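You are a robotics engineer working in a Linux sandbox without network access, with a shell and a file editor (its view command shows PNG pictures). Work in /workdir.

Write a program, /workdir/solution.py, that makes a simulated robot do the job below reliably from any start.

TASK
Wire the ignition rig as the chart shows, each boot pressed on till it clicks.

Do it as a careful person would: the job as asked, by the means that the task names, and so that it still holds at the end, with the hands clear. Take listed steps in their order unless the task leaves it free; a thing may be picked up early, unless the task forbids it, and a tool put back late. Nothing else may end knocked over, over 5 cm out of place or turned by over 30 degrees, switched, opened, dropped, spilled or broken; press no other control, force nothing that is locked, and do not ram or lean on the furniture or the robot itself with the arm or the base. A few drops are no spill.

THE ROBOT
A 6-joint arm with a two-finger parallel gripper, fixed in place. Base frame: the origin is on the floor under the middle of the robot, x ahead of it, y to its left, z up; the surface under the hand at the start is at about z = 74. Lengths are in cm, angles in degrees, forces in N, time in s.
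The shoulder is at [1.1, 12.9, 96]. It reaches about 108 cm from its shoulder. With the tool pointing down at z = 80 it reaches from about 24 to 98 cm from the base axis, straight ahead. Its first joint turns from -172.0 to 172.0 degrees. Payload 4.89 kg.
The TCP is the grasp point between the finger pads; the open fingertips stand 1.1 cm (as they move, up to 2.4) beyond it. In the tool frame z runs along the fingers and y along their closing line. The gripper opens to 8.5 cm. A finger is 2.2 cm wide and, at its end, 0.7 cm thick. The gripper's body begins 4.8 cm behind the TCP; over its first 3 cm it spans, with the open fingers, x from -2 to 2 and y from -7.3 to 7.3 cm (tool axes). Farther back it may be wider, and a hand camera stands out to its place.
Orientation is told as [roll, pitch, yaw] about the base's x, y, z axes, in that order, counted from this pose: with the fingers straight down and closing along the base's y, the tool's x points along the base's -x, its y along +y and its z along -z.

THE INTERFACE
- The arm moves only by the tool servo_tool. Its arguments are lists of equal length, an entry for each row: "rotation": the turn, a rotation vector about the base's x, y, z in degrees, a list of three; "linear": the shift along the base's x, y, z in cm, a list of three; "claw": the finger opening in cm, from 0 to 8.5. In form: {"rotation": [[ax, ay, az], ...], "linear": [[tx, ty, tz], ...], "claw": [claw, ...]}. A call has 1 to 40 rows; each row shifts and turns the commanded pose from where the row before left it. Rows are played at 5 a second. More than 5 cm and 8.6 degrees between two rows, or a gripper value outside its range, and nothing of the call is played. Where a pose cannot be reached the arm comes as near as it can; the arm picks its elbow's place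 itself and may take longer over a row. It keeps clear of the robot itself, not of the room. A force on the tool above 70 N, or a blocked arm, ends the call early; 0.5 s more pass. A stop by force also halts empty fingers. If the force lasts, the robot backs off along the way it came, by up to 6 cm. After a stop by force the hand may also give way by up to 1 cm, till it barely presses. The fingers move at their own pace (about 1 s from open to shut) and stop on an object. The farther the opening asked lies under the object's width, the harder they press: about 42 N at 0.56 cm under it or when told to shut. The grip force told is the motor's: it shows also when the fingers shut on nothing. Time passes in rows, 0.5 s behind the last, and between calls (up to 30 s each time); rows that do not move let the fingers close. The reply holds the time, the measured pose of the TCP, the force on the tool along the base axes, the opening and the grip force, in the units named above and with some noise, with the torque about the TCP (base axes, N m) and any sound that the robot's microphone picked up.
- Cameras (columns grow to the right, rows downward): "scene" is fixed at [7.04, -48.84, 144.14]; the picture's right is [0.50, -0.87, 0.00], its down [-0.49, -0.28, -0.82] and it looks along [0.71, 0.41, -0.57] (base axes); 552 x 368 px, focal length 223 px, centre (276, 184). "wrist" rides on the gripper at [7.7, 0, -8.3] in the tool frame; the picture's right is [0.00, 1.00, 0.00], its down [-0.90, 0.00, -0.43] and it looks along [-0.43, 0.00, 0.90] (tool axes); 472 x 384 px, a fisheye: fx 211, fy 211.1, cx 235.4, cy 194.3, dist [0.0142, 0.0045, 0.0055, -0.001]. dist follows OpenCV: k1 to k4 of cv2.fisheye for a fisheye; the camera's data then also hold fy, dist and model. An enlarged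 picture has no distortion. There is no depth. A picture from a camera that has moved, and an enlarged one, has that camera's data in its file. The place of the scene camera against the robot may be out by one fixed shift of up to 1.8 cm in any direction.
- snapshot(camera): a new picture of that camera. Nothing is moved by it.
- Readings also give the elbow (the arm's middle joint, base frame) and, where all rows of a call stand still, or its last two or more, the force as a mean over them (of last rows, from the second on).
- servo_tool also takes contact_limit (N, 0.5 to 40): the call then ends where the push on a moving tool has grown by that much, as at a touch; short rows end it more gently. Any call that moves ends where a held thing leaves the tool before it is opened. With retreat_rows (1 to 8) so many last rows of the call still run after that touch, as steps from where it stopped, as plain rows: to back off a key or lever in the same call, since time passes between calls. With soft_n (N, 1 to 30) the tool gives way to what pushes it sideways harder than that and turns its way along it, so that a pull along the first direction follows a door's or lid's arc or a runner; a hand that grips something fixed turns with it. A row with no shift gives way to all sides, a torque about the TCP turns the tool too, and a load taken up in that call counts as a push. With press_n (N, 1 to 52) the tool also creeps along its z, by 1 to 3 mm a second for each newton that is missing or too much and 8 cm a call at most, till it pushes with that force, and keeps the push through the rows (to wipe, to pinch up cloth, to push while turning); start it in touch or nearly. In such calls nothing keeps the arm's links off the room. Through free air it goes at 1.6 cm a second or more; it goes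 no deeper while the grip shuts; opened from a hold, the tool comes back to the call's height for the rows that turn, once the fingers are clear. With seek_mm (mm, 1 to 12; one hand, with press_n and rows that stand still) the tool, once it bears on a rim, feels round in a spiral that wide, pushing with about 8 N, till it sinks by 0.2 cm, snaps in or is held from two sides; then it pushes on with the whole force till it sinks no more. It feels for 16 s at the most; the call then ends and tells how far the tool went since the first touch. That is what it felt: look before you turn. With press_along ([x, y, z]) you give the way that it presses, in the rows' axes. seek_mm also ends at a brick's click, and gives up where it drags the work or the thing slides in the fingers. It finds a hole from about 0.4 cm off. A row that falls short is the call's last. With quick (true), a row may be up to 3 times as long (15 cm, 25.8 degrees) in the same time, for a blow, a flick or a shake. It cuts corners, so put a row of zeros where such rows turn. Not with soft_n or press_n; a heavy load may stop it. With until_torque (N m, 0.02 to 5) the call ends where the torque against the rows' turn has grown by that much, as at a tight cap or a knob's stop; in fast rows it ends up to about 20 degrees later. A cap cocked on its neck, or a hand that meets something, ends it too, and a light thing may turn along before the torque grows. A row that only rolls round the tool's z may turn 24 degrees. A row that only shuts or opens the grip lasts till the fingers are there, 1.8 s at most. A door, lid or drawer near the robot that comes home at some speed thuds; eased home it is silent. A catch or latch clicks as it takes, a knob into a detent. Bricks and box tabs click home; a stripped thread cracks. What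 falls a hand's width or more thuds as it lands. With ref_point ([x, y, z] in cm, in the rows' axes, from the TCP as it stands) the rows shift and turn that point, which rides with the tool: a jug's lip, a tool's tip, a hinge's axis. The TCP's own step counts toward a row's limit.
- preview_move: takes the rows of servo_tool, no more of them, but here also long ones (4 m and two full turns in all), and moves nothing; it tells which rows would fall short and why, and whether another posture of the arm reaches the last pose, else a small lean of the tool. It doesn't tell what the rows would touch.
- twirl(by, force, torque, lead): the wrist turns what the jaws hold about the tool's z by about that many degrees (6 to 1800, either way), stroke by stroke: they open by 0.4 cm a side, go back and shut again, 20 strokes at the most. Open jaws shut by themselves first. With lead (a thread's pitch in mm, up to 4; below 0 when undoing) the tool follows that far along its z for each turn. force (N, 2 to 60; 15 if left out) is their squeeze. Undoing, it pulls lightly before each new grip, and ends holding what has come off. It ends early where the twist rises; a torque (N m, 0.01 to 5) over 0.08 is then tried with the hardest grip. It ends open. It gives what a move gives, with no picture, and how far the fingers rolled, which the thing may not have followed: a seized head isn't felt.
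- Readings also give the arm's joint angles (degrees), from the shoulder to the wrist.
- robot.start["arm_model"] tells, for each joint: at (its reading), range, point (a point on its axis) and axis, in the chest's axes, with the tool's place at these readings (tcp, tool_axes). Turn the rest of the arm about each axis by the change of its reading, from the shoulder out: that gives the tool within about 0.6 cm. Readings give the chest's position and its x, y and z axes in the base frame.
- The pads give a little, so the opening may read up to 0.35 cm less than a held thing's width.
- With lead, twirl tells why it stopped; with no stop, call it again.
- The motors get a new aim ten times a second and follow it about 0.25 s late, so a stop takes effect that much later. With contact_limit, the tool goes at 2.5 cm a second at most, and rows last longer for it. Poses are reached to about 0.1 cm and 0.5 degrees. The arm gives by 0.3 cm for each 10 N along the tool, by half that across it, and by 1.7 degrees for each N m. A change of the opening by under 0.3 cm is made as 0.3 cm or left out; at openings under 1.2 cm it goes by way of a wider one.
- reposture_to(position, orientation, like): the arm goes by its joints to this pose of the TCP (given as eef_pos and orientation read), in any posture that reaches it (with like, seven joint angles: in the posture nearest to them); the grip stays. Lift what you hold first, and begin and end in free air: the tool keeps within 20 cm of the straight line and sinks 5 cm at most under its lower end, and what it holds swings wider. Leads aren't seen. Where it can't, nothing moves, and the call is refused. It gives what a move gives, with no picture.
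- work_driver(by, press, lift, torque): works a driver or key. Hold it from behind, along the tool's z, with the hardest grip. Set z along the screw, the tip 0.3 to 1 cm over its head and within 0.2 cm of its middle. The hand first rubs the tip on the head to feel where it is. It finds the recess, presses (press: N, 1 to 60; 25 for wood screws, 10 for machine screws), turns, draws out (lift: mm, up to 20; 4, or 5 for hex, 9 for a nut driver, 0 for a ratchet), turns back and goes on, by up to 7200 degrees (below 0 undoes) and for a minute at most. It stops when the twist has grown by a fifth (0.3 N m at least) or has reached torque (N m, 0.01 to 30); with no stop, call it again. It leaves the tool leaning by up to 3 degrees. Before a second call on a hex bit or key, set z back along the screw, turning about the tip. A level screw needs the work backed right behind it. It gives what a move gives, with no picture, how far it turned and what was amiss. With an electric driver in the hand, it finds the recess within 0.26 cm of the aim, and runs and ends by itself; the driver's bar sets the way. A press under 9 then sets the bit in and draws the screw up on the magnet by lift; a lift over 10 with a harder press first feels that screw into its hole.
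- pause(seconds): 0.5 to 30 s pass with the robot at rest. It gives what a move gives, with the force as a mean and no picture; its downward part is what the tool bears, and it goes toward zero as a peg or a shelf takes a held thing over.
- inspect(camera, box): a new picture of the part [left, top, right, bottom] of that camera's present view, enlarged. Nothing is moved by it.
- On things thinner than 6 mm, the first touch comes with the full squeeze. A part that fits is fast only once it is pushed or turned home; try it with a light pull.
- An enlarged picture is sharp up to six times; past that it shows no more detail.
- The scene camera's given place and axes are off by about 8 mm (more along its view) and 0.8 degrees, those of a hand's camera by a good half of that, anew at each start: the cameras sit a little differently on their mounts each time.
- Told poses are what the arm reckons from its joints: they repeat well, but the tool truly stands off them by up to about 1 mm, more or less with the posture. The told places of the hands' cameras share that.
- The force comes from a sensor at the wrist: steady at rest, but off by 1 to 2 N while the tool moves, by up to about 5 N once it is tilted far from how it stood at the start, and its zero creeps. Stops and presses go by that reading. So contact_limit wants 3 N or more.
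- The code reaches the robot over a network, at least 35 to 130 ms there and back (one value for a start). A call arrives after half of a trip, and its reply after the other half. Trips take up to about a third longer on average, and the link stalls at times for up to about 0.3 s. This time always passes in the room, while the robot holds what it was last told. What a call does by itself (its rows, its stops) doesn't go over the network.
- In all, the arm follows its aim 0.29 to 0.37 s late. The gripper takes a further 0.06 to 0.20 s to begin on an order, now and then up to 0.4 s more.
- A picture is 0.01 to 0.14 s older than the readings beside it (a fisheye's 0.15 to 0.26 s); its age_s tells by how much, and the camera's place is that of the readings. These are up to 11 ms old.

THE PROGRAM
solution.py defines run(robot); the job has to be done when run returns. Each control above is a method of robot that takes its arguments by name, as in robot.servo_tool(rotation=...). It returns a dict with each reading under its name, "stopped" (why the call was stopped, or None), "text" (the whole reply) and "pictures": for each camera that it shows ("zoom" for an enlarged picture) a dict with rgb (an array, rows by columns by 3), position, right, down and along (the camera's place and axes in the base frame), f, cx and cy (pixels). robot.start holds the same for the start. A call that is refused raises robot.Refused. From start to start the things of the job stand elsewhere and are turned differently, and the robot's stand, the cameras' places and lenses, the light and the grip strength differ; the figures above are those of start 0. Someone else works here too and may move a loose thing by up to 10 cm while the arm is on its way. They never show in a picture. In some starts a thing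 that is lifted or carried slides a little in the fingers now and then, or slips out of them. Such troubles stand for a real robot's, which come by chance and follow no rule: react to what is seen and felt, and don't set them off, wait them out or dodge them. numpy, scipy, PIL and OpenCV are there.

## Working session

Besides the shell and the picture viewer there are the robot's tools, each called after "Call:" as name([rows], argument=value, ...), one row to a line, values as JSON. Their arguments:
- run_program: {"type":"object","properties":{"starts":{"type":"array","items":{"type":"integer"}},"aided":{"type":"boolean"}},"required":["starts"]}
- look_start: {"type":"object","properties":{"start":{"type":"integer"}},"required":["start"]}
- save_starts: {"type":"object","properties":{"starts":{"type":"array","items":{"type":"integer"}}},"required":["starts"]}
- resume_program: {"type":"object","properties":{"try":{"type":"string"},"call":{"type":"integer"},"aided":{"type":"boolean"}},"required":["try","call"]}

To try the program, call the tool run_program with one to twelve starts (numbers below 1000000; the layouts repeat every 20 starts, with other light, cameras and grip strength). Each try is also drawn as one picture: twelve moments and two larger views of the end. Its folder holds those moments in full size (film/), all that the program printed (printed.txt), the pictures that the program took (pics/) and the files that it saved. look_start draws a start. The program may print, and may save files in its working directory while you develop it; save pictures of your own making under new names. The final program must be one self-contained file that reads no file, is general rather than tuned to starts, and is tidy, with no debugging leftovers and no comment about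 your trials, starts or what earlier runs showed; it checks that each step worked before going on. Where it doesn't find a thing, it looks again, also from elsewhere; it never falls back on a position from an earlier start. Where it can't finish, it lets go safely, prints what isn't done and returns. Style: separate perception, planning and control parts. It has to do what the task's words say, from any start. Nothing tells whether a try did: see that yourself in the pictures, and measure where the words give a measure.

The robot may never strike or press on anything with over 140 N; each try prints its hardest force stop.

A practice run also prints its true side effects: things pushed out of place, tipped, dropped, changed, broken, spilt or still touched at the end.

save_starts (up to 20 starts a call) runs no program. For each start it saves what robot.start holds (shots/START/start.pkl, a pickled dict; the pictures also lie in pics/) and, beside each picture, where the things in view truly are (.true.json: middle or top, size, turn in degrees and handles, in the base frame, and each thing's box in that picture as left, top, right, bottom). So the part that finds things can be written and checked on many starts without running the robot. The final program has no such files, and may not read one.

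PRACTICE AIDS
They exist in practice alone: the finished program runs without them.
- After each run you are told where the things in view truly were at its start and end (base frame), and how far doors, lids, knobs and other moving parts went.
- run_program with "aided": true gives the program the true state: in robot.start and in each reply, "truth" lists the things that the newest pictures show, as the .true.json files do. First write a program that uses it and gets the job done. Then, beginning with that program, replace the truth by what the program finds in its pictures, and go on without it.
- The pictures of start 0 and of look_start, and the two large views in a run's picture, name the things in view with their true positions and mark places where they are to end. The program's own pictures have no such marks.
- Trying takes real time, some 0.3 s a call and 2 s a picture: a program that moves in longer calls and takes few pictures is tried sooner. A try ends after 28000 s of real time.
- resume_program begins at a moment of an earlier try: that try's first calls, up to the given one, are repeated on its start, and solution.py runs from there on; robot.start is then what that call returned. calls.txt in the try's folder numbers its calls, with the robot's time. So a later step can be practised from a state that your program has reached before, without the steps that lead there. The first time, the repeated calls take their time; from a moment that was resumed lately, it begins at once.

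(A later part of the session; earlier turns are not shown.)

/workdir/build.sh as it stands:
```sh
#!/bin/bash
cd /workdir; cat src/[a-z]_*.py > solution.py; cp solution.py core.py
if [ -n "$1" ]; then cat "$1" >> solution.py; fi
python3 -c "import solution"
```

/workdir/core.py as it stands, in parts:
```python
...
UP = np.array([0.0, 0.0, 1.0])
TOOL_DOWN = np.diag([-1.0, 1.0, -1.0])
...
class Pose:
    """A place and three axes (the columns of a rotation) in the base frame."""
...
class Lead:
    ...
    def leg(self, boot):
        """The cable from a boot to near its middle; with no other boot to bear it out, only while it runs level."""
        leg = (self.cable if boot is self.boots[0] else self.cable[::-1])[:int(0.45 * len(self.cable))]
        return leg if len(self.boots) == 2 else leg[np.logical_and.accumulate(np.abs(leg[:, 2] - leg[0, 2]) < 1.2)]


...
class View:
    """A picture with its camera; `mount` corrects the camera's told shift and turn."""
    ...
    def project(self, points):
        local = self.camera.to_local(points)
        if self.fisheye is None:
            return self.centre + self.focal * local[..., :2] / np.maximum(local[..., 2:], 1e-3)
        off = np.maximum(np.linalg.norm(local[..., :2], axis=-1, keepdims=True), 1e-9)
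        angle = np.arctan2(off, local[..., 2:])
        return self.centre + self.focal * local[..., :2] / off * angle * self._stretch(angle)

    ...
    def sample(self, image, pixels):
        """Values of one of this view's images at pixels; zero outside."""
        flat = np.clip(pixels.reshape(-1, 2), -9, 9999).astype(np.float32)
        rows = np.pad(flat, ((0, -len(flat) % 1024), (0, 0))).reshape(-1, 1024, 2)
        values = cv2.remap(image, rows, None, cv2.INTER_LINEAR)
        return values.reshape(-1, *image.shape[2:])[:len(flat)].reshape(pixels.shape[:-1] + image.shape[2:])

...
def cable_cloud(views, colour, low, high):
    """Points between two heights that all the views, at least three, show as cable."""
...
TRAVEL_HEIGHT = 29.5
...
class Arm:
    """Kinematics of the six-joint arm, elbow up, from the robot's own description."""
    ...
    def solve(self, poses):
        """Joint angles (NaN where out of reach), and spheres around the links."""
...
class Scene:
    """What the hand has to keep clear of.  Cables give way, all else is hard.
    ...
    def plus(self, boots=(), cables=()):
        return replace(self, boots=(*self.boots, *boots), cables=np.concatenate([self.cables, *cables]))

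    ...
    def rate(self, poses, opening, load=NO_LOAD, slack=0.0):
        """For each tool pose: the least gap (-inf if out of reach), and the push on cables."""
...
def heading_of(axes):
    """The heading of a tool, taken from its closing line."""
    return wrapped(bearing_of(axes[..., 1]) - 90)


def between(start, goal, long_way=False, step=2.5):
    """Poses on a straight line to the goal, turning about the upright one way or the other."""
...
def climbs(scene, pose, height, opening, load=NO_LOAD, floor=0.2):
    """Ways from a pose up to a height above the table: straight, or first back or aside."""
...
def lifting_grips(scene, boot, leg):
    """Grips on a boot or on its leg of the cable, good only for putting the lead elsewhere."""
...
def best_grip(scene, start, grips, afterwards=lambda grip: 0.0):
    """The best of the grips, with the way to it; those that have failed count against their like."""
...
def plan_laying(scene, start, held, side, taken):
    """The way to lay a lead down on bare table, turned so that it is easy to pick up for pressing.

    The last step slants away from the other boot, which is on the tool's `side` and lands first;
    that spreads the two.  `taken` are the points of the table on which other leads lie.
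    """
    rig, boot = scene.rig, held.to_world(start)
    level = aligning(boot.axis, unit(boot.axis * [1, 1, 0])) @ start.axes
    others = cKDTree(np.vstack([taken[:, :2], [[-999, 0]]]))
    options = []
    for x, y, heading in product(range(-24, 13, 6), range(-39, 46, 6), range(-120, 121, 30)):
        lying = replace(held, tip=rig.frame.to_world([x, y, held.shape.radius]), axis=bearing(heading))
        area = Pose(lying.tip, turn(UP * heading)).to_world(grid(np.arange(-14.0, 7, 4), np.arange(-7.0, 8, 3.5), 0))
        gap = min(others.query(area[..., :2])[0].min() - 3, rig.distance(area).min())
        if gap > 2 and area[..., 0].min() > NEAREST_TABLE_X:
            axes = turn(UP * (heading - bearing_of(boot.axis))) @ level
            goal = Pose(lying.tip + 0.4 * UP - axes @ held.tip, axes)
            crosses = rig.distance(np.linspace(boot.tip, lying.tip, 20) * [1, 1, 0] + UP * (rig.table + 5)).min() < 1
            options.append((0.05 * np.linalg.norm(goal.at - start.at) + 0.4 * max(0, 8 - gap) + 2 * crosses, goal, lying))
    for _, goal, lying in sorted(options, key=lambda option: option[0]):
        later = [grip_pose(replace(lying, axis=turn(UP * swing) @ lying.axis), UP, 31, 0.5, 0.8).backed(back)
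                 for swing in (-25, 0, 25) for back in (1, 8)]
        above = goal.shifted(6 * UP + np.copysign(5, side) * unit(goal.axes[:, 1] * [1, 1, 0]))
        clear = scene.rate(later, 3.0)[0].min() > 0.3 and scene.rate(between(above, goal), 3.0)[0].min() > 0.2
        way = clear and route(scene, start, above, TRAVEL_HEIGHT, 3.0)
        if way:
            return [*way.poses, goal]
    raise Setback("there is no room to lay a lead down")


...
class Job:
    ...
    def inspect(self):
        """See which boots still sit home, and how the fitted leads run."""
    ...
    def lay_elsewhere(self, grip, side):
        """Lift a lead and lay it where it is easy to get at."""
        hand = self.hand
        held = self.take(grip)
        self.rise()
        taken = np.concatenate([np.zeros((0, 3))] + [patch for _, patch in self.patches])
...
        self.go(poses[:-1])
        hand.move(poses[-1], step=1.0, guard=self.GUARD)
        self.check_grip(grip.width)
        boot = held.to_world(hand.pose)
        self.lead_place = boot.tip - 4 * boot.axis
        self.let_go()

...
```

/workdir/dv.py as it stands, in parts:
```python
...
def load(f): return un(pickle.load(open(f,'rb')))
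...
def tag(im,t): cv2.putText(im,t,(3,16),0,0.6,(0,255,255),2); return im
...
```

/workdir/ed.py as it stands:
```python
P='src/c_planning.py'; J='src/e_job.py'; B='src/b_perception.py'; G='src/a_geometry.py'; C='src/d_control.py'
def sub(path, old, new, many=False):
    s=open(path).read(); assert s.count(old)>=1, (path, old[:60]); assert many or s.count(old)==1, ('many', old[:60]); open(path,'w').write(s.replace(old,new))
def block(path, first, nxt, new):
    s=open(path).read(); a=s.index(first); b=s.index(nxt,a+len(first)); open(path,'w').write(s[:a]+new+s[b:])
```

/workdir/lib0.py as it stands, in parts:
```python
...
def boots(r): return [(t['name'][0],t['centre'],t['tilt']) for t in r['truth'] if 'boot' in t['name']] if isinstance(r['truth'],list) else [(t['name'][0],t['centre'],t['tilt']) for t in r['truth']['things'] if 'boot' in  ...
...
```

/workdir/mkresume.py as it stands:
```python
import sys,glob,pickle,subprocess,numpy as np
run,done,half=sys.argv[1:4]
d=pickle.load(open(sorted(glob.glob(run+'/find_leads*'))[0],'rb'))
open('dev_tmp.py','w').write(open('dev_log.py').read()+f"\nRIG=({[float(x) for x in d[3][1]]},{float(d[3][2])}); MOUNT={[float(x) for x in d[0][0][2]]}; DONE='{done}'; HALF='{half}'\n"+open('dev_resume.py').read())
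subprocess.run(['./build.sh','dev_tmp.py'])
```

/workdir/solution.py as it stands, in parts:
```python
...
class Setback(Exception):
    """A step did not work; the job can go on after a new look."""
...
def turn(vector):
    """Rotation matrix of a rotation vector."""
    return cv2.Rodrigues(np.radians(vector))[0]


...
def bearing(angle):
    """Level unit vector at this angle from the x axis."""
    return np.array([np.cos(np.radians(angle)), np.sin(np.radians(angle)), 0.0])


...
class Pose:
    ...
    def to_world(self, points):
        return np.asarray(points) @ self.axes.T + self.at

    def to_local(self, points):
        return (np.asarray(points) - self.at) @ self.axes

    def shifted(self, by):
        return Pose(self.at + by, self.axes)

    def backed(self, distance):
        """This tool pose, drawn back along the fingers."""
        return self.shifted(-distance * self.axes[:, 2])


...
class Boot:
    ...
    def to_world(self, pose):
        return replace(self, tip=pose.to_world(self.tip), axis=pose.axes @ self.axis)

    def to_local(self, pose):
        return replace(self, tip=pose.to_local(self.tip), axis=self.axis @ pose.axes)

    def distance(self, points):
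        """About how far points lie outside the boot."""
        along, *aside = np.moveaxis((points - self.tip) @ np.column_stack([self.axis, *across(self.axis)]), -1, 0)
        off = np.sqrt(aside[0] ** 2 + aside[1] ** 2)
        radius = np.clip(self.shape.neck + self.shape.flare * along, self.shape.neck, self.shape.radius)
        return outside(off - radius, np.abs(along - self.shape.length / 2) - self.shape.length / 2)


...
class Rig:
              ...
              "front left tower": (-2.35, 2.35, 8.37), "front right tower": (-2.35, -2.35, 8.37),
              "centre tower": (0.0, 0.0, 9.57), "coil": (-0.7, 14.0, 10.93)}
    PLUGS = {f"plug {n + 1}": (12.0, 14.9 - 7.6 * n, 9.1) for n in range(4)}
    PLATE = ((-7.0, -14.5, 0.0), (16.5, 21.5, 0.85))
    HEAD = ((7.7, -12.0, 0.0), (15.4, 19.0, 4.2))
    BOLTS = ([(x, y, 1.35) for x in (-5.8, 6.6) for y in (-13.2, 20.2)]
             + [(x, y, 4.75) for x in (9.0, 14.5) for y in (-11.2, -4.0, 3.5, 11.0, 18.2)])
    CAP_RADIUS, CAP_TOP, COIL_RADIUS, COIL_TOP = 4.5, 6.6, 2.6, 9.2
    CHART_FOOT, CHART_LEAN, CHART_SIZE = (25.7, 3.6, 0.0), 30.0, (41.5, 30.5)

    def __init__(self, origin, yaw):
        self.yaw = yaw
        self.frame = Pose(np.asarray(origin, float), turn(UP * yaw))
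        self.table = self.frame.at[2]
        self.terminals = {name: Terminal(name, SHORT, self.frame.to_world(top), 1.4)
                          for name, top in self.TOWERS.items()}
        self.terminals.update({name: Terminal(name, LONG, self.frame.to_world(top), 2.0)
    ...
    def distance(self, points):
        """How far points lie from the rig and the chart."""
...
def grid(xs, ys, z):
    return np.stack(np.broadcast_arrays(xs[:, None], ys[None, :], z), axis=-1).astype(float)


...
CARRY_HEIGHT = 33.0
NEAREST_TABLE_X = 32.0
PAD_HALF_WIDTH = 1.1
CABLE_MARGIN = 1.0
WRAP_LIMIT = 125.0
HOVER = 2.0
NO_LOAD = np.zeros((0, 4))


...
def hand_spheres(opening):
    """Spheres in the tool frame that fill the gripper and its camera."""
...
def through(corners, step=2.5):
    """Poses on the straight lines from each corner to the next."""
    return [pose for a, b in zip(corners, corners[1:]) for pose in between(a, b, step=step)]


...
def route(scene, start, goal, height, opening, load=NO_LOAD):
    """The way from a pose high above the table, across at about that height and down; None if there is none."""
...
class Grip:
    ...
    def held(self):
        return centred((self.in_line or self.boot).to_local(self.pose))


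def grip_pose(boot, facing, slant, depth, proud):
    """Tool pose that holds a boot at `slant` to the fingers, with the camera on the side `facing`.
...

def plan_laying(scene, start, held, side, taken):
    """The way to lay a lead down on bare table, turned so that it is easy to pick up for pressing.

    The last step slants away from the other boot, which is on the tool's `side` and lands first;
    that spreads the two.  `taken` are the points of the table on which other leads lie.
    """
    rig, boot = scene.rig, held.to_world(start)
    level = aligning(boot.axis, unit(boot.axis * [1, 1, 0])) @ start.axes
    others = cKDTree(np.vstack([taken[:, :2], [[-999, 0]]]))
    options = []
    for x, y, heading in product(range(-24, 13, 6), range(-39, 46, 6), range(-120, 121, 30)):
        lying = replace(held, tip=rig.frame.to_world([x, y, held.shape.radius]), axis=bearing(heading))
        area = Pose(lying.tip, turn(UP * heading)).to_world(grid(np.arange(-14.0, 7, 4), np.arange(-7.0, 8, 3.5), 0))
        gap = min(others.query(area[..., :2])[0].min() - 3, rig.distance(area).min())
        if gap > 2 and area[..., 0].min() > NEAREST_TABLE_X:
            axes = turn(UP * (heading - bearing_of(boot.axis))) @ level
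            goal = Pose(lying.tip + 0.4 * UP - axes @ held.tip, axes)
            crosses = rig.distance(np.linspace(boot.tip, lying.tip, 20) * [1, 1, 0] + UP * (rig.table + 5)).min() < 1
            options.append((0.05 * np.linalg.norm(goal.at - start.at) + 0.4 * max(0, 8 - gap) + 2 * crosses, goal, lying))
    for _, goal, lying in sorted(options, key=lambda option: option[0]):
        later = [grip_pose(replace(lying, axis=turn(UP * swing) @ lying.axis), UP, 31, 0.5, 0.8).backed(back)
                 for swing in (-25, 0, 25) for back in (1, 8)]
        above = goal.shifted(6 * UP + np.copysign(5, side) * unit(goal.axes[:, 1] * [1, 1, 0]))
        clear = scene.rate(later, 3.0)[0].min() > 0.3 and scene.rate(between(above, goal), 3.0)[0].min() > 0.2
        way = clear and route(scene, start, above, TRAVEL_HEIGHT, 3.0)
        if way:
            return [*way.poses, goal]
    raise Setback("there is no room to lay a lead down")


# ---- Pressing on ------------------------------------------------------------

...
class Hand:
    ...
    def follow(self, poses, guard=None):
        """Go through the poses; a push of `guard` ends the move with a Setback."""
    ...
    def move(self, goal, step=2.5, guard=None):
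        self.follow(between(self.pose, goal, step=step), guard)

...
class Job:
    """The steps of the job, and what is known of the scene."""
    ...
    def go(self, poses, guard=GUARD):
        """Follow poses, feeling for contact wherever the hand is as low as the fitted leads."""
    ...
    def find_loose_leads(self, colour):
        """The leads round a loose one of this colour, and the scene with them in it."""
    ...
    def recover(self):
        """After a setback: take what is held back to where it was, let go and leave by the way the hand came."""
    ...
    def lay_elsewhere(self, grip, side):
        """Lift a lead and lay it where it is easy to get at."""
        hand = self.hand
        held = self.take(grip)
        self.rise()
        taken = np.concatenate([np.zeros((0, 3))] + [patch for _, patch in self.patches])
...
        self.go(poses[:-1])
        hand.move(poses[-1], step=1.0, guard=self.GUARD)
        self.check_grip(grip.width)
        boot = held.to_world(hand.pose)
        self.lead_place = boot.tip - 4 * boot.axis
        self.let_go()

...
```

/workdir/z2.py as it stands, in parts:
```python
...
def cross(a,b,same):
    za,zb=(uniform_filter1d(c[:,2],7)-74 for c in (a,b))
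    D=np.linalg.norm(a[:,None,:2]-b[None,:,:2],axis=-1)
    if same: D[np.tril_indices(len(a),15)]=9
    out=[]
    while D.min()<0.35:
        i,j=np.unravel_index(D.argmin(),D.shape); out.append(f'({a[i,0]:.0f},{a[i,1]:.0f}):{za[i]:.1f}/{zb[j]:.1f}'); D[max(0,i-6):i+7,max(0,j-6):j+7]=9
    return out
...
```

View /workdir/v/a.png

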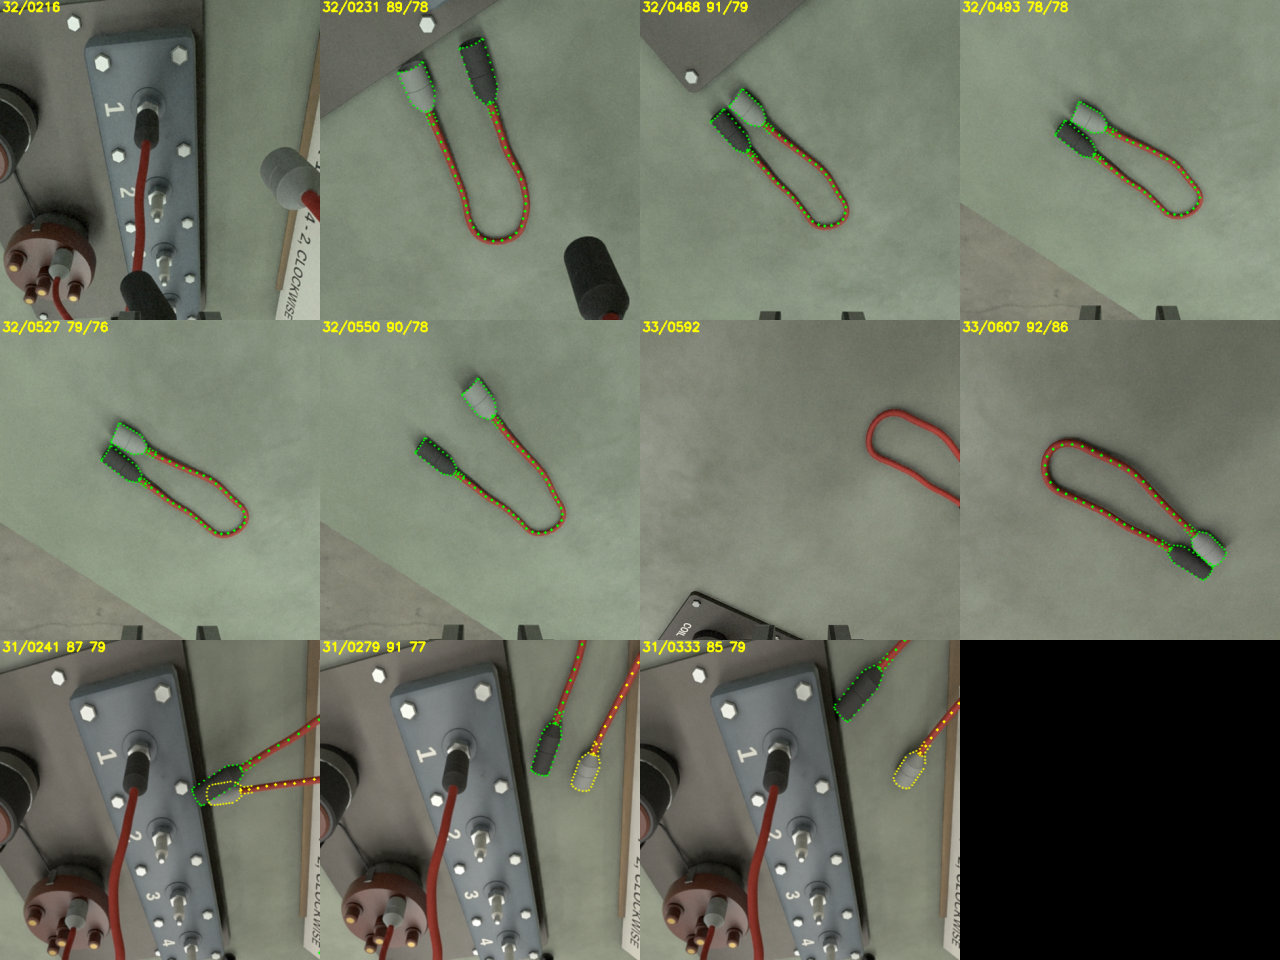

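```bash
cd /workdir && ./build.sh && cat > t31.py <<'E'
from ev import *
import core
f='runs/029_start31/find_leads_0241.pkl'; d=load(f); views,middle,_,rig=d[:4]
arm=Arm(pickle.load(open('shots/11/start.pkl','rb')))
known=[l for l in d[4] if isinstance(l,Lead)]; leads=d[-1]
base=Scene(arm,rig,tuple(b for l in known for b in l.boots),np.concatenate([l.cable for l in known]))
scene=base.plus([b for l in leads for b in l.boots],[cable_cloud(views,'red',73.7,89)])
l=leads[0]; b=l.boots[0]
g=best_grip(scene,Pose(middle+UP*32,TOOL_DOWN),lifting_grips(scene,b,l.leg(b))); print(g.pose.at,heading_of(g.pose.axes),g.cost)
w=min(climbs(base,g.pose,TRAVEL_HEIGHT,1.7,floor=-5),key=lambda w:w.cost); s=w.poses[-1]; print(s.at,base.rate([s],3.0),base.rate([s],1.7),arm.solve([s])[0],arm.limits.T)
r=core.route
def spy(*a):
    x=r(*a); print('route',a[2].at,round(heading_of(a[2].axes)),bool(x)); return x
core.route=spy
try: print(core.plan_laying(base,s,g.held,-1,np.zeros((0,3)))[-1].at)
except Setback as e: print(e)
E
python3 t31.py | head -20
```

```text
[ 89.41 -13.38  80.25] 24.86700182797793 1.4519851335564713
[ 84.11 -13.43 103.41] (array([16.24]), array([0.])) (array([16.16]), array([0.])) [[-22.83  56.49  19.56  61.53  79.24 -49.32]] [[-167.  -92.   14.  -61.   15. -170.]
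 [ 167.  109.  158.  268.  165.  170.]]
there is no room to lay a lead down
```

```bash
cd /workdir && cat >> t31.py <<'E'
import inspect,textwrap
src=inspect.getsource(core.plan_laying).replace("        way = clear and","        print(goal.at, round(heading_of(goal.axes)), scene.rate(later, 3.0)[0].min().round(2), scene.rate(between(above, goal), 3.0)[0].min().round(2))\n        way = clear and").replace("    for _, goal, lying in sorted(options, key=lambda option: option[0]):","    print(len(options))\n    for _, goal, lying in sorted(options, key=lambda option: option[0])[::9]:")
exec(src,core.__dict__)
try: print(core.plan_laying(base,s,g.held,-1,np.zeros((0,3)))[-1].at)
except Setback as e: print(e)
E
python3 t31.py | sed -n 4,30p
```

```text
there is no room to lay a lead down
473
[84.41 13.14 76.87] 90 -inf -inf
[73.51 13.75 76.87] 120 1.05 0.11
[84.42 19.14 76.87] 90 -inf -inf
[ 50.12 -15.16  76.87] 150 -inf -inf
[ 50.11 -21.16  76.87] 150 -inf -inf
[55.5   7.77 76.87] 120 1.05 0.11
[ 50.14 -25.92  76.87] -180 -inf 0.11
[48.39 -4.81 76.87] 90 1.05 0.11
[67.51 19.76 76.87] 120 1.05 0.11
[49.49  1.78 76.87] 120 0.6 0.11
[ 47.25 -24.14  76.87] -90 1.05 0.11
[ 48.36 -28.81  76.87] 90 0.18 0.11
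[ 48.48 -30.18  76.87] -120 1.05 0.11
[49.5   7.78 76.87] 120 1.05 0.11
[ 78.45 -54.22  76.87] -120 -inf 0.11
[62.2  22.06 76.87] -180 -inf 0.11
[49.59 11.17 76.87] -150 -inf 0.11
[61.61 23.16 76.87] -150 -inf 0.11
[60.55 23.81 76.87] -120 0.67 0.11
[47.29 11.86 76.87] -90 1.05 0.11
[ 68.1  -55.94  76.87] -180 0.46 0.11
[ 50.08 -45.16  76.87] 150 -inf 0.11
[ 60.45 -54.19  76.87] -120 -inf 0.11
[ 52.12 -48.74  76.87] -60 -inf 0.11
[50.17 20.84 76.87] 150 0.15 0.11
```

```bash
cd /workdir && python3 - <<'E'
from ed import *
block(P,'def plan_laying(scene','# ---- Pressing on','''def plan_laying(scene, start, held, side, taken):
    """The way to above a bare place for a lead, and the steps that lay it there, easy to pick up for pressing.

    The steps sweep away from the other boot, which is on the tool's `side` and lands first;
    that spreads the two.  `taken` are the points of the table on which other leads lie.
    """
    rig, skyward = scene.rig, np.cross(held.axis, [0, 1, 0]) * -np.sign(held.axis[0])
    level = np.array([held.axis, np.cross(skyward, held.axis), skyward])
    fingers = hand_spheres(3.0)
    height = max(held.shape.radius + 0.3, 0.3 - np.min((fingers[:, :3] - held.tip) @ skyward - fingers[:, 3]))
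    others = cKDTree(np.vstack([taken[:, :2], [[-999, 0]]]))
    options = []
    for x, y, heading in product(range(-24, 13, 6), range(-39, 46, 6), range(-120, 121, 30)):
        place = Pose(rig.frame.to_world([x, y, 0]), turn(UP * heading))
        area = place.to_world(grid(np.arange(-14.0, 7, 4), np.arange(-7.0, 8, 3.5), held.shape.radius))
        gap = min(others.query(area[..., :2])[0].min() - 3, rig.distance(area).min())
        if gap > 2 and area[..., 0].min() > NEAREST_TABLE_X:
            crosses = rig.distance(np.linspace(start.at, place.at, 20) * [1, 1, 0] + UP * (rig.table + 5)).min() < 1
            options.append((0.05 * np.linalg.norm(place.at - start.at) + 0.4 * max(0, 8 - gap) + 2 * crosses, place))
    for _, place in sorted(options, key=lambda option: option[0]):
        goal = Pose(place.to_world(height * UP - level @ held.tip), place.axes @ level)
        steps = [goal.shifted(up * UP + np.copysign(aside, side) * goal.axes[:, 1]) for up, aside in SWEEP]
        lying = [replace(held, tip=held.shape.radius * UP, axis=bearing(swing)).to_world(place) for swing in (-25, 0, 25)]
        later = [grip_pose(boot, UP, 31, 0.5, 0.8).backed(back) for boot in lying for back in (1, 8)]
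        way = scene.rate(later + steps, 3.0)[0].min() > 0.3 and route(scene, start, steps[0], TRAVEL_HEIGHT, 3.0)
        if way:
            return way.poses, through(steps, 1.0)
    raise Setback("there is no room to lay a lead down")


''')
sub(P,'HOVER = 2.0\n','HOVER = 2.0\nSWEEP = ((6.0, 6.5), (1.2, 4.0), (0.0, 0.0))\n')
sub(J,'''        poses = plan_laying(self.scene(), hand.pose, held, side, taken)
        self.go(poses[:-1])
        hand.move(poses[-1], step=1.0, guard=self.GUARD)
''','''        way, sweep = plan_laying(self.scene(), hand.pose, held, side, taken)
        self.go(way)
        hand.follow(sweep, self.GUARD)
''')
E
./build.sh; sed -i '/^import inspect/,$d; s/-1,np.zeros((0,3)))\[-1\].at/-1,np.zeros((0,3)))[1][-1].at/' t31.py; python3 t31.py | tail -3
cat > dev_spread.py <<'E'
def wire_up(self):
    global SWEEP
    hand = self.hand; self.lead_place = np.array([61., -40, 74.4])
    V = [((6, 5), (0, 0)), ((6.0, 6.5), (1.2, 4.0), (0.0, 0.0)), ((6.0, 8), (1.2, 6.0), (0.0, 0.0))]
    for k in range(13):
        leads, scene = self.find_loose_leads('red'); lead = leads[0]
        sep = np.linalg.norm(lead.boots[0].middle - lead.boots[-1].middle)
        print(f'sep {sep:.1f}', end=' | ')
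        if k == 12: break
        boot = sorted(lead.boots, key=lambda b: b.shape.length)[(k // 3) % 2 - len(lead.boots)]
        far = k >= 6
        grips = (g for g in lifting_grips(scene, boot, lead.leg(boot)) if g.width < 1 and (np.linalg.norm(g.pose.at - boot.tip) > 6) == far)
        grip = best_grip(scene, hand.pose, grips)
        if not grip: print('nogrip'); continue
        SWEEP = V[k % 3]; side = grip.pose.to_local(lead.cable)[:, 1].mean()
        print(f'V{k % 3} {boot.shape.name} far{far} side{side:.1f}', end=' -> ')
        try: self.lay_elsewhere(grip, side)
        except Setback as e: print(e); self.recover()
Job.wire_up = wire_up
E
python3 mkresume.py runs/029_start32 12b "" && cat dev_spread.py >> solution.py; grep -n "459\|458\|457" runs/029_start32/calls.txt | head -4 | cut -c1-100
```

```text
 [ 167.  109.  158.  268.  165.  170.]]
route [90.65 16.7  82.86] 120 True
[85.02 13.45 76.86]
194:194 457.5 s servo_tool
195:195 458.8 s servo_tool
457:457 1109.7 s servo_tool
458:458 1110.8 s pause
```

Call:
resume_program(try="029_start32", call=459, aided=true)

```text
start 32: the program ran to its end; ended at 1908 s after 304 calls; force stops 0; side effects: none; picture: runs/030_start32/film.png
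truly, at the start (base frame, cm): blue coil lead middle [60.2, 22.5, 74.4]; short tower boot middle [54.4, 15.4, 74.9], turned -105.0 degrees; short tower boot middle [58.4, 13.6, 74.9], turned -134.0 degrees; red plug lead middle [70.2, 26.6, 74.4]; short tower boot middle [70.9, 17.3, 74.9], turned -67.0 degrees; long plug boot middle [75.0, 19.1, 74.8], turned -73.0 degrees; red plug lead middle [85.2, 21.1, 74.4]; short tower boot middle [85.5, 11.7, 74.9], turned -69.0 degrees; long plug boot middle [89.6, 13.4, 74.8], turned -75.0 degrees; red plug lead middle [51.2, -40.6, 74.4]; short tower boot middle [53.0, -31.6, 74.9], turned -110.0 degrees; long plug boot middle [56.8, -33.8, 74.8], turned -64.0 degrees; red plug lead middle [70.9, -39.1, 74.4]; short tower boot middle [70.7, -29.9, 74.9], turned -97.0 degrees; long plug boot middle [74.9, -31.2, 74.8], turned -51.0 degrees
truly, at the end (base frame, cm): short tower boot middle [66.7, -13.5, 83.8], turned -173.0 degrees; red plug lead middle [66.3, -47.9, 74.5]; short tower boot middle [64.9, -57.3, 75.0], turned -132.0 degrees; long plug boot middle [60.6, -54.7, 75.0], turned -111.0 degrees; short tower boot middle [64.4, -11.1, 82.6], turned -26.0 degrees
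sep 2.8 | V0 short farFalse side-2.3 -> sep 4.5 | V1 short farFalse side1.6 -> sep 7.4 | V2 short farFalse side3.0 -> sep 10.8 | V0 long farFalse side-3.0 -> sep 2.1 | V1 long farFalse side-2.2 -> sep 10.7 | V2 long farFalse side-3.3 -> sep 11.3 | V0 short farTrue side3.3 -> sep 4.4 | V1 short farTrue side2.5 -> sep 6.6 | V2 short farTrue side2.9 -> sep 8.1 | V0 long farTrue side-2.7 -> sep 2.1 | V1 long farTrue side-1.9 -> sep 3.7 | V2 long farTrue side-2.2 -> sep 5.1 | [Wire(colour='red', ends=(Terminal(name='plug 3', shape=BootShape(name='long', neck=0.39, radius=0.84, shoulder=0.9, groove=2.19, length=4.19, shade=(0.0, 0.58)), top=array([ 78.58818164, -13.72586461,  83.08964495]), depth=2.0), Terminal(name='rear right tower', shape=BootShape(name='short', neck=0.39, radius=0.94, shoulder=0.9, groove=1.8, length=3.18, shade=(0.45, 2.0)), top=array([ 68.93774023, -15.77378567,  82.35964495]), depth=1.4))), Wire(colour='red', ends=(Terminal(name='plug 4', shape=BootShape(name='long', neck=0.39, radius=0.84, shoulder=0.9, groove=2.19, length=4.19, shade=(0.0, 0.58)), top=array([ 78.58654438, -21.32586443,  83.08964495]), depth=2.0), Terminal(name='front right tower', shape=BootShape(name='short', neck=0.39, radius=0.94, shoulder=0.9, groove=1.8, length=3.18, shade=(0.45, 2.0)), top=array([ 64.23774034, -15.77277316,  82.35964495]), depth=1.4)))]
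calls 304 cpu 71
```

```bash
cd /workdir && python3 - <<'E'
from ed import *
sub(P,'SWEEP = ((6.0, 6.5), (1.2, 4.0), (0.0, 0.0))\n','')
sub(P,'''        steps = [goal.shifted(up * UP + np.copysign(aside, side) * goal.axes[:, 1]) for up, aside in SWEEP]
''','''        steps = [goal.shifted(place.axes @ step) for step in ([0, 8 * aside, 6], [0, 6 * aside, 1.2], [0, 0, 0])]
''')
sub(P,'''    fingers = hand_spheres(3.0)
''','''    aside, fingers = np.copysign(1, side * level[1, 1]), hand_spheres(3.0)
''')
sub(P,'np.arange(-7.0, 8, 3.5), held.shape.radius))','aside * np.arange(-4.0, 13, 4), held.shape.radius))')
sub(J,'''        self.lead_place = boot.tip - 4 * boot.axis
''','''        self.lead_place = boot.tip - 4 * boot.axis + np.copysign(4, side) * hand.pose.axes[:, 1]
''')
E
./build.sh; python3 t31.py | tail -2; python3 - <<'E'
from dv import *
ims=[]
for n,o in ((3,(56.7,-23.5)),(2,(66.7,-3.5)),(11,(71.7,-23.5)),(13,(61.7,-3.5))):
    st=pickle.load(open(f'shots/{n}/start.pkl','rb')); v=View(st['pictures']['scene'],np.zeros(6))
    xs,ys=np.arange(130,10,-0.4),np.arange(90,-110,-0.4)
    im=v.sample(v.rgb.astype(np.float32),v.project(grid(xs,ys,74.)))[...,::-1].astype(np.uint8).copy()
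    px=lambda x,y:(int((90-y)/0.4),int((130-x)/0.4))
    cv2.rectangle(im,px(32,o[1]+42+18),px(o[0]+12+18,o[1]-39-18),(0,255,255),1); cv2.rectangle(im,px(max(32,o[0]-24),o[1]+45),px(o[0]+12,o[1]-39),(0,255,0),1)
    ims.append(tag(im,str(n)))
cv2.imwrite('v/a.png',np.vstack([np.hstack(ims[:2]),np.hstack(ims[2:])]))
E
```

```text
route [91.95 17.45 82.86] 120 True
[85.02 13.45 76.86]
```

View /workdir/v/a.png

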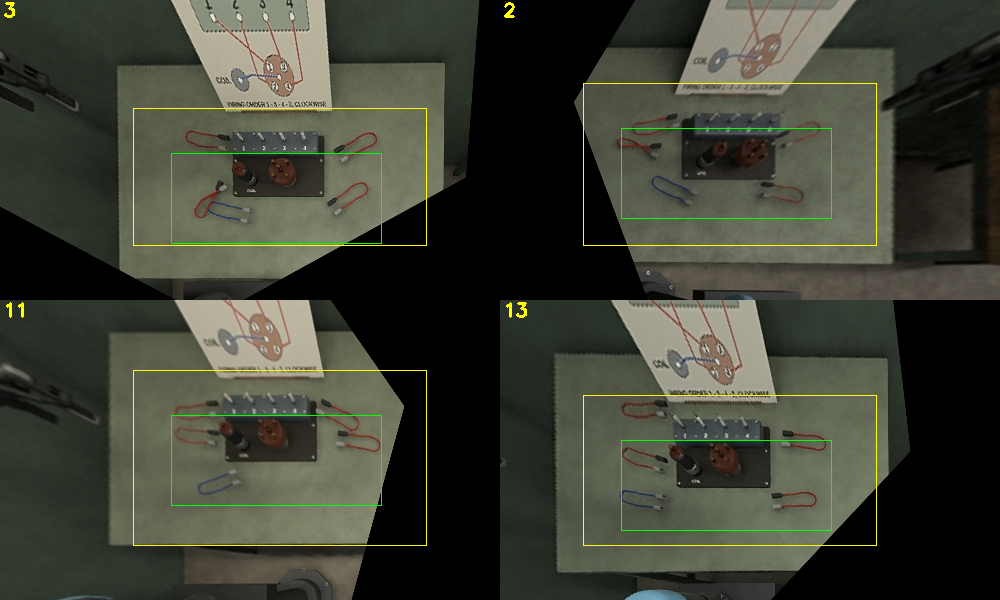

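```bash
cd /workdir && python3 - <<'E'
from ed import *
sub(P,'NEAREST_TABLE_X = 32.0\n','NEAREST_X = 32.0\n')
sub(P,'area[..., 0].min() > NEAREST_TABLE_X:','area[..., 0].min() > max(NEAREST_X, rig.frame.at[0] + rig.TABLE_FRONT):')
sub(G,'''    CHART_FOOT, CHART_LEAN''','''    TABLE_FRONT = -34.0
    CHART_FOOT, CHART_LEAN''')
E
./build.sh; awk 'length>120{print FILENAME":"FNR": "$0}' src/*.py | sed 's/src\///; s/  */ /g' ; python3 -m pyflakes solution.py 2>&1 | head; python3 - <<'E'
import re,ast
s=open('/workdir/solution.py').read(); t=ast.parse(s)
names=[n.name for n in ast.walk(t) if isinstance(n,(ast.FunctionDef,ast.ClassDef))]+[a.asname or a.name for n in ast.walk(t) if isinstance(n,(ast.Import,ast.ImportFrom)) for a in n.names]+re.findall(r'\b[A-Z][A-Z_]{2,}\b',s)
print({n for n in names if len(re.findall(r'\b'+n+r'\b',s))<2})
E
```

```text
b_perception.py:397: shares = sorted(np.nansum(part) / max(np.isfinite(part).sum(), 0.7 * len(part)) * min(1, 0.5 + 0.7 * in_shade(view, boot))
b_perception.py:521: flanks(0.1, 0.65, shape.neck, shape.flare, 12), ring(shape.shoulder - CHAMFER, shape.radius, edge, 2, 8),
b_perception.py:522: ring(shape.groove, shape.radius, line, 2, 8), ring(shape.length, shape.radius - CHAMFER, edge, 3, 12)])
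b_perception.py:535: changes = np.array(list(product(*(np.arange(-span, span + step / 2, step) for span, step in zip(spans, steps)))))
b_perception.py:541: doubt = np.log1p(((tips - expected.tip) @ sight / 0.3) ** 2) + np.log1p(((slants - slant_of(expected)) / 4) ** 2)
b_perception.py:590: paths, heads, scores = np.concatenate([paths[path[keep]], points[keep, None]], axis=1), ways[way[keep]], merit[keep]
b_perception.py:607: fits = [boot_at(views, boot.colour, [boot.partner_shape], cable[-1] + shift * onward) for shift in (-1.2, -0.6, 0, 0.6)]
c_planning.py:123: return cable, Boot(upright.partner_shape, upright.colour, cable[-1], unit(upright.axis - 0.17 * outward), support=1.0)
c_planning.py:213: return [Pose(start.at + share * (goal.at - start.at), turn(UP * (first + share * sweep)) @ turn(share * change) @ lean)
c_planning.py:475: lying = [replace(held, tip=held.shape.radius * UP, axis=bearing(swing)).to_world(place) for swing in (-25, 0, 25)]
c_planning.py:497: rated = [scene.rate(hovers, width)] + [scene.rate([pose.backed(back) for pose in poses], width + 0.9) for back in (0, 3, 6)]
c_planning.py:520: return second_seats(scene, grip.held, anchor.tip, terminal, side(grip))[1].min() + 0.02 * max(0, abs(side(grip)) - 90)
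c_planning.py:578: return min(permutations(wires), key=lambda order: sum(tightness(wire, frozenset(order[:n])) for n, wire in enumerate(order)))
c_planning.py:603: way = route(scene, start, poses[n].shifted(UP * (terminal.depth + HOVER)), CARRY_HEIGHT, 2 * held.shape.radius, load)
e_job.py:313: turning, poses = plan_swing(easier, hand.pose, lead, terminal) if swings_left and easier.limit > 3 else (None, None)
python3.13: No module named pyflakes
{'MORPH_TOPHAT', 'INTER_LINEAR', 'INTER_AREA', 'TCP', '__str__', 'TM_CCOEFF_NORMED'}
```

```bash
cd /workdir && cat build.sh && wc -l src/*.py && awk 'length>120{print FILENAME":"FNR": "$0}' src/*.py
```

```text
#!/bin/bash
cd /workdir; cat src/[a-z]_*.py > solution.py; cp solution.py core.py
if [ -n "$1" ]; then cat "$1" >> solution.py; fi
python3 -c "import solution"
   286 src/a_geometry.py
   661 src/b_perception.py
   670 src/c_planning.py
   114 src/d_control.py
   383 src/e_job.py
  2114 total
src/b_perception.py:397:     shares = sorted(np.nansum(part) / max(np.isfinite(part).sum(), 0.7 * len(part)) * min(1, 0.5 + 0.7 * in_shade(view, boot))
src/b_perception.py:521:                      flanks(0.1, 0.65, shape.neck, shape.flare, 12), ring(shape.shoulder - CHAMFER, shape.radius, edge, 2, 8),
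src/b_perception.py:522:                      ring(shape.groove, shape.radius, line, 2, 8), ring(shape.length, shape.radius - CHAMFER, edge, 3, 12)])
src/b_perception.py:535:         changes = np.array(list(product(*(np.arange(-span, span + step / 2, step) for span, step in zip(spans, steps)))))
src/b_perception.py:541:         doubt = np.log1p(((tips - expected.tip) @ sight / 0.3) ** 2) + np.log1p(((slants - slant_of(expected)) / 4) ** 2)
src/b_perception.py:590:         paths, heads, scores = np.concatenate([paths[path[keep]], points[keep, None]], axis=1), ways[way[keep]], merit[keep]
src/b_perception.py:607:         fits = [boot_at(views, boot.colour, [boot.partner_shape], cable[-1] + shift * onward) for shift in (-1.2, -0.6, 0, 0.6)]
src/c_planning.py:123:     return cable, Boot(upright.partner_shape, upright.colour, cable[-1], unit(upright.axis - 0.17 * outward), support=1.0)
src/c_planning.py:213:     return [Pose(start.at + share * (goal.at - start.at), turn(UP * (first + share * sweep)) @ turn(share * change) @ lean)
src/c_planning.py:475:         lying = [replace(held, tip=held.shape.radius * UP, axis=bearing(swing)).to_world(place) for swing in (-25, 0, 25)]
src/c_planning.py:497:     rated = [scene.rate(hovers, width)] + [scene.rate([pose.backed(back) for pose in poses], width + 0.9) for back in (0, 3, 6)]
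src/c_planning.py:520:         return second_seats(scene, grip.held, anchor.tip, terminal, side(grip))[1].min() + 0.02 * max(0, abs(side(grip)) - 90)
src/c_planning.py:578:     return min(permutations(wires), key=lambda order: sum(tightness(wire, frozenset(order[:n])) for n, wire in enumerate(order)))
src/c_planning.py:603:             way = route(scene, start, poses[n].shifted(UP * (terminal.depth + HOVER)), CARRY_HEIGHT, 2 * held.shape.radius, load)
src/e_job.py:313:             turning, poses = plan_swing(easier, hand.pose, lead, terminal) if swings_left and easier.limit > 3 else (None, None)
```

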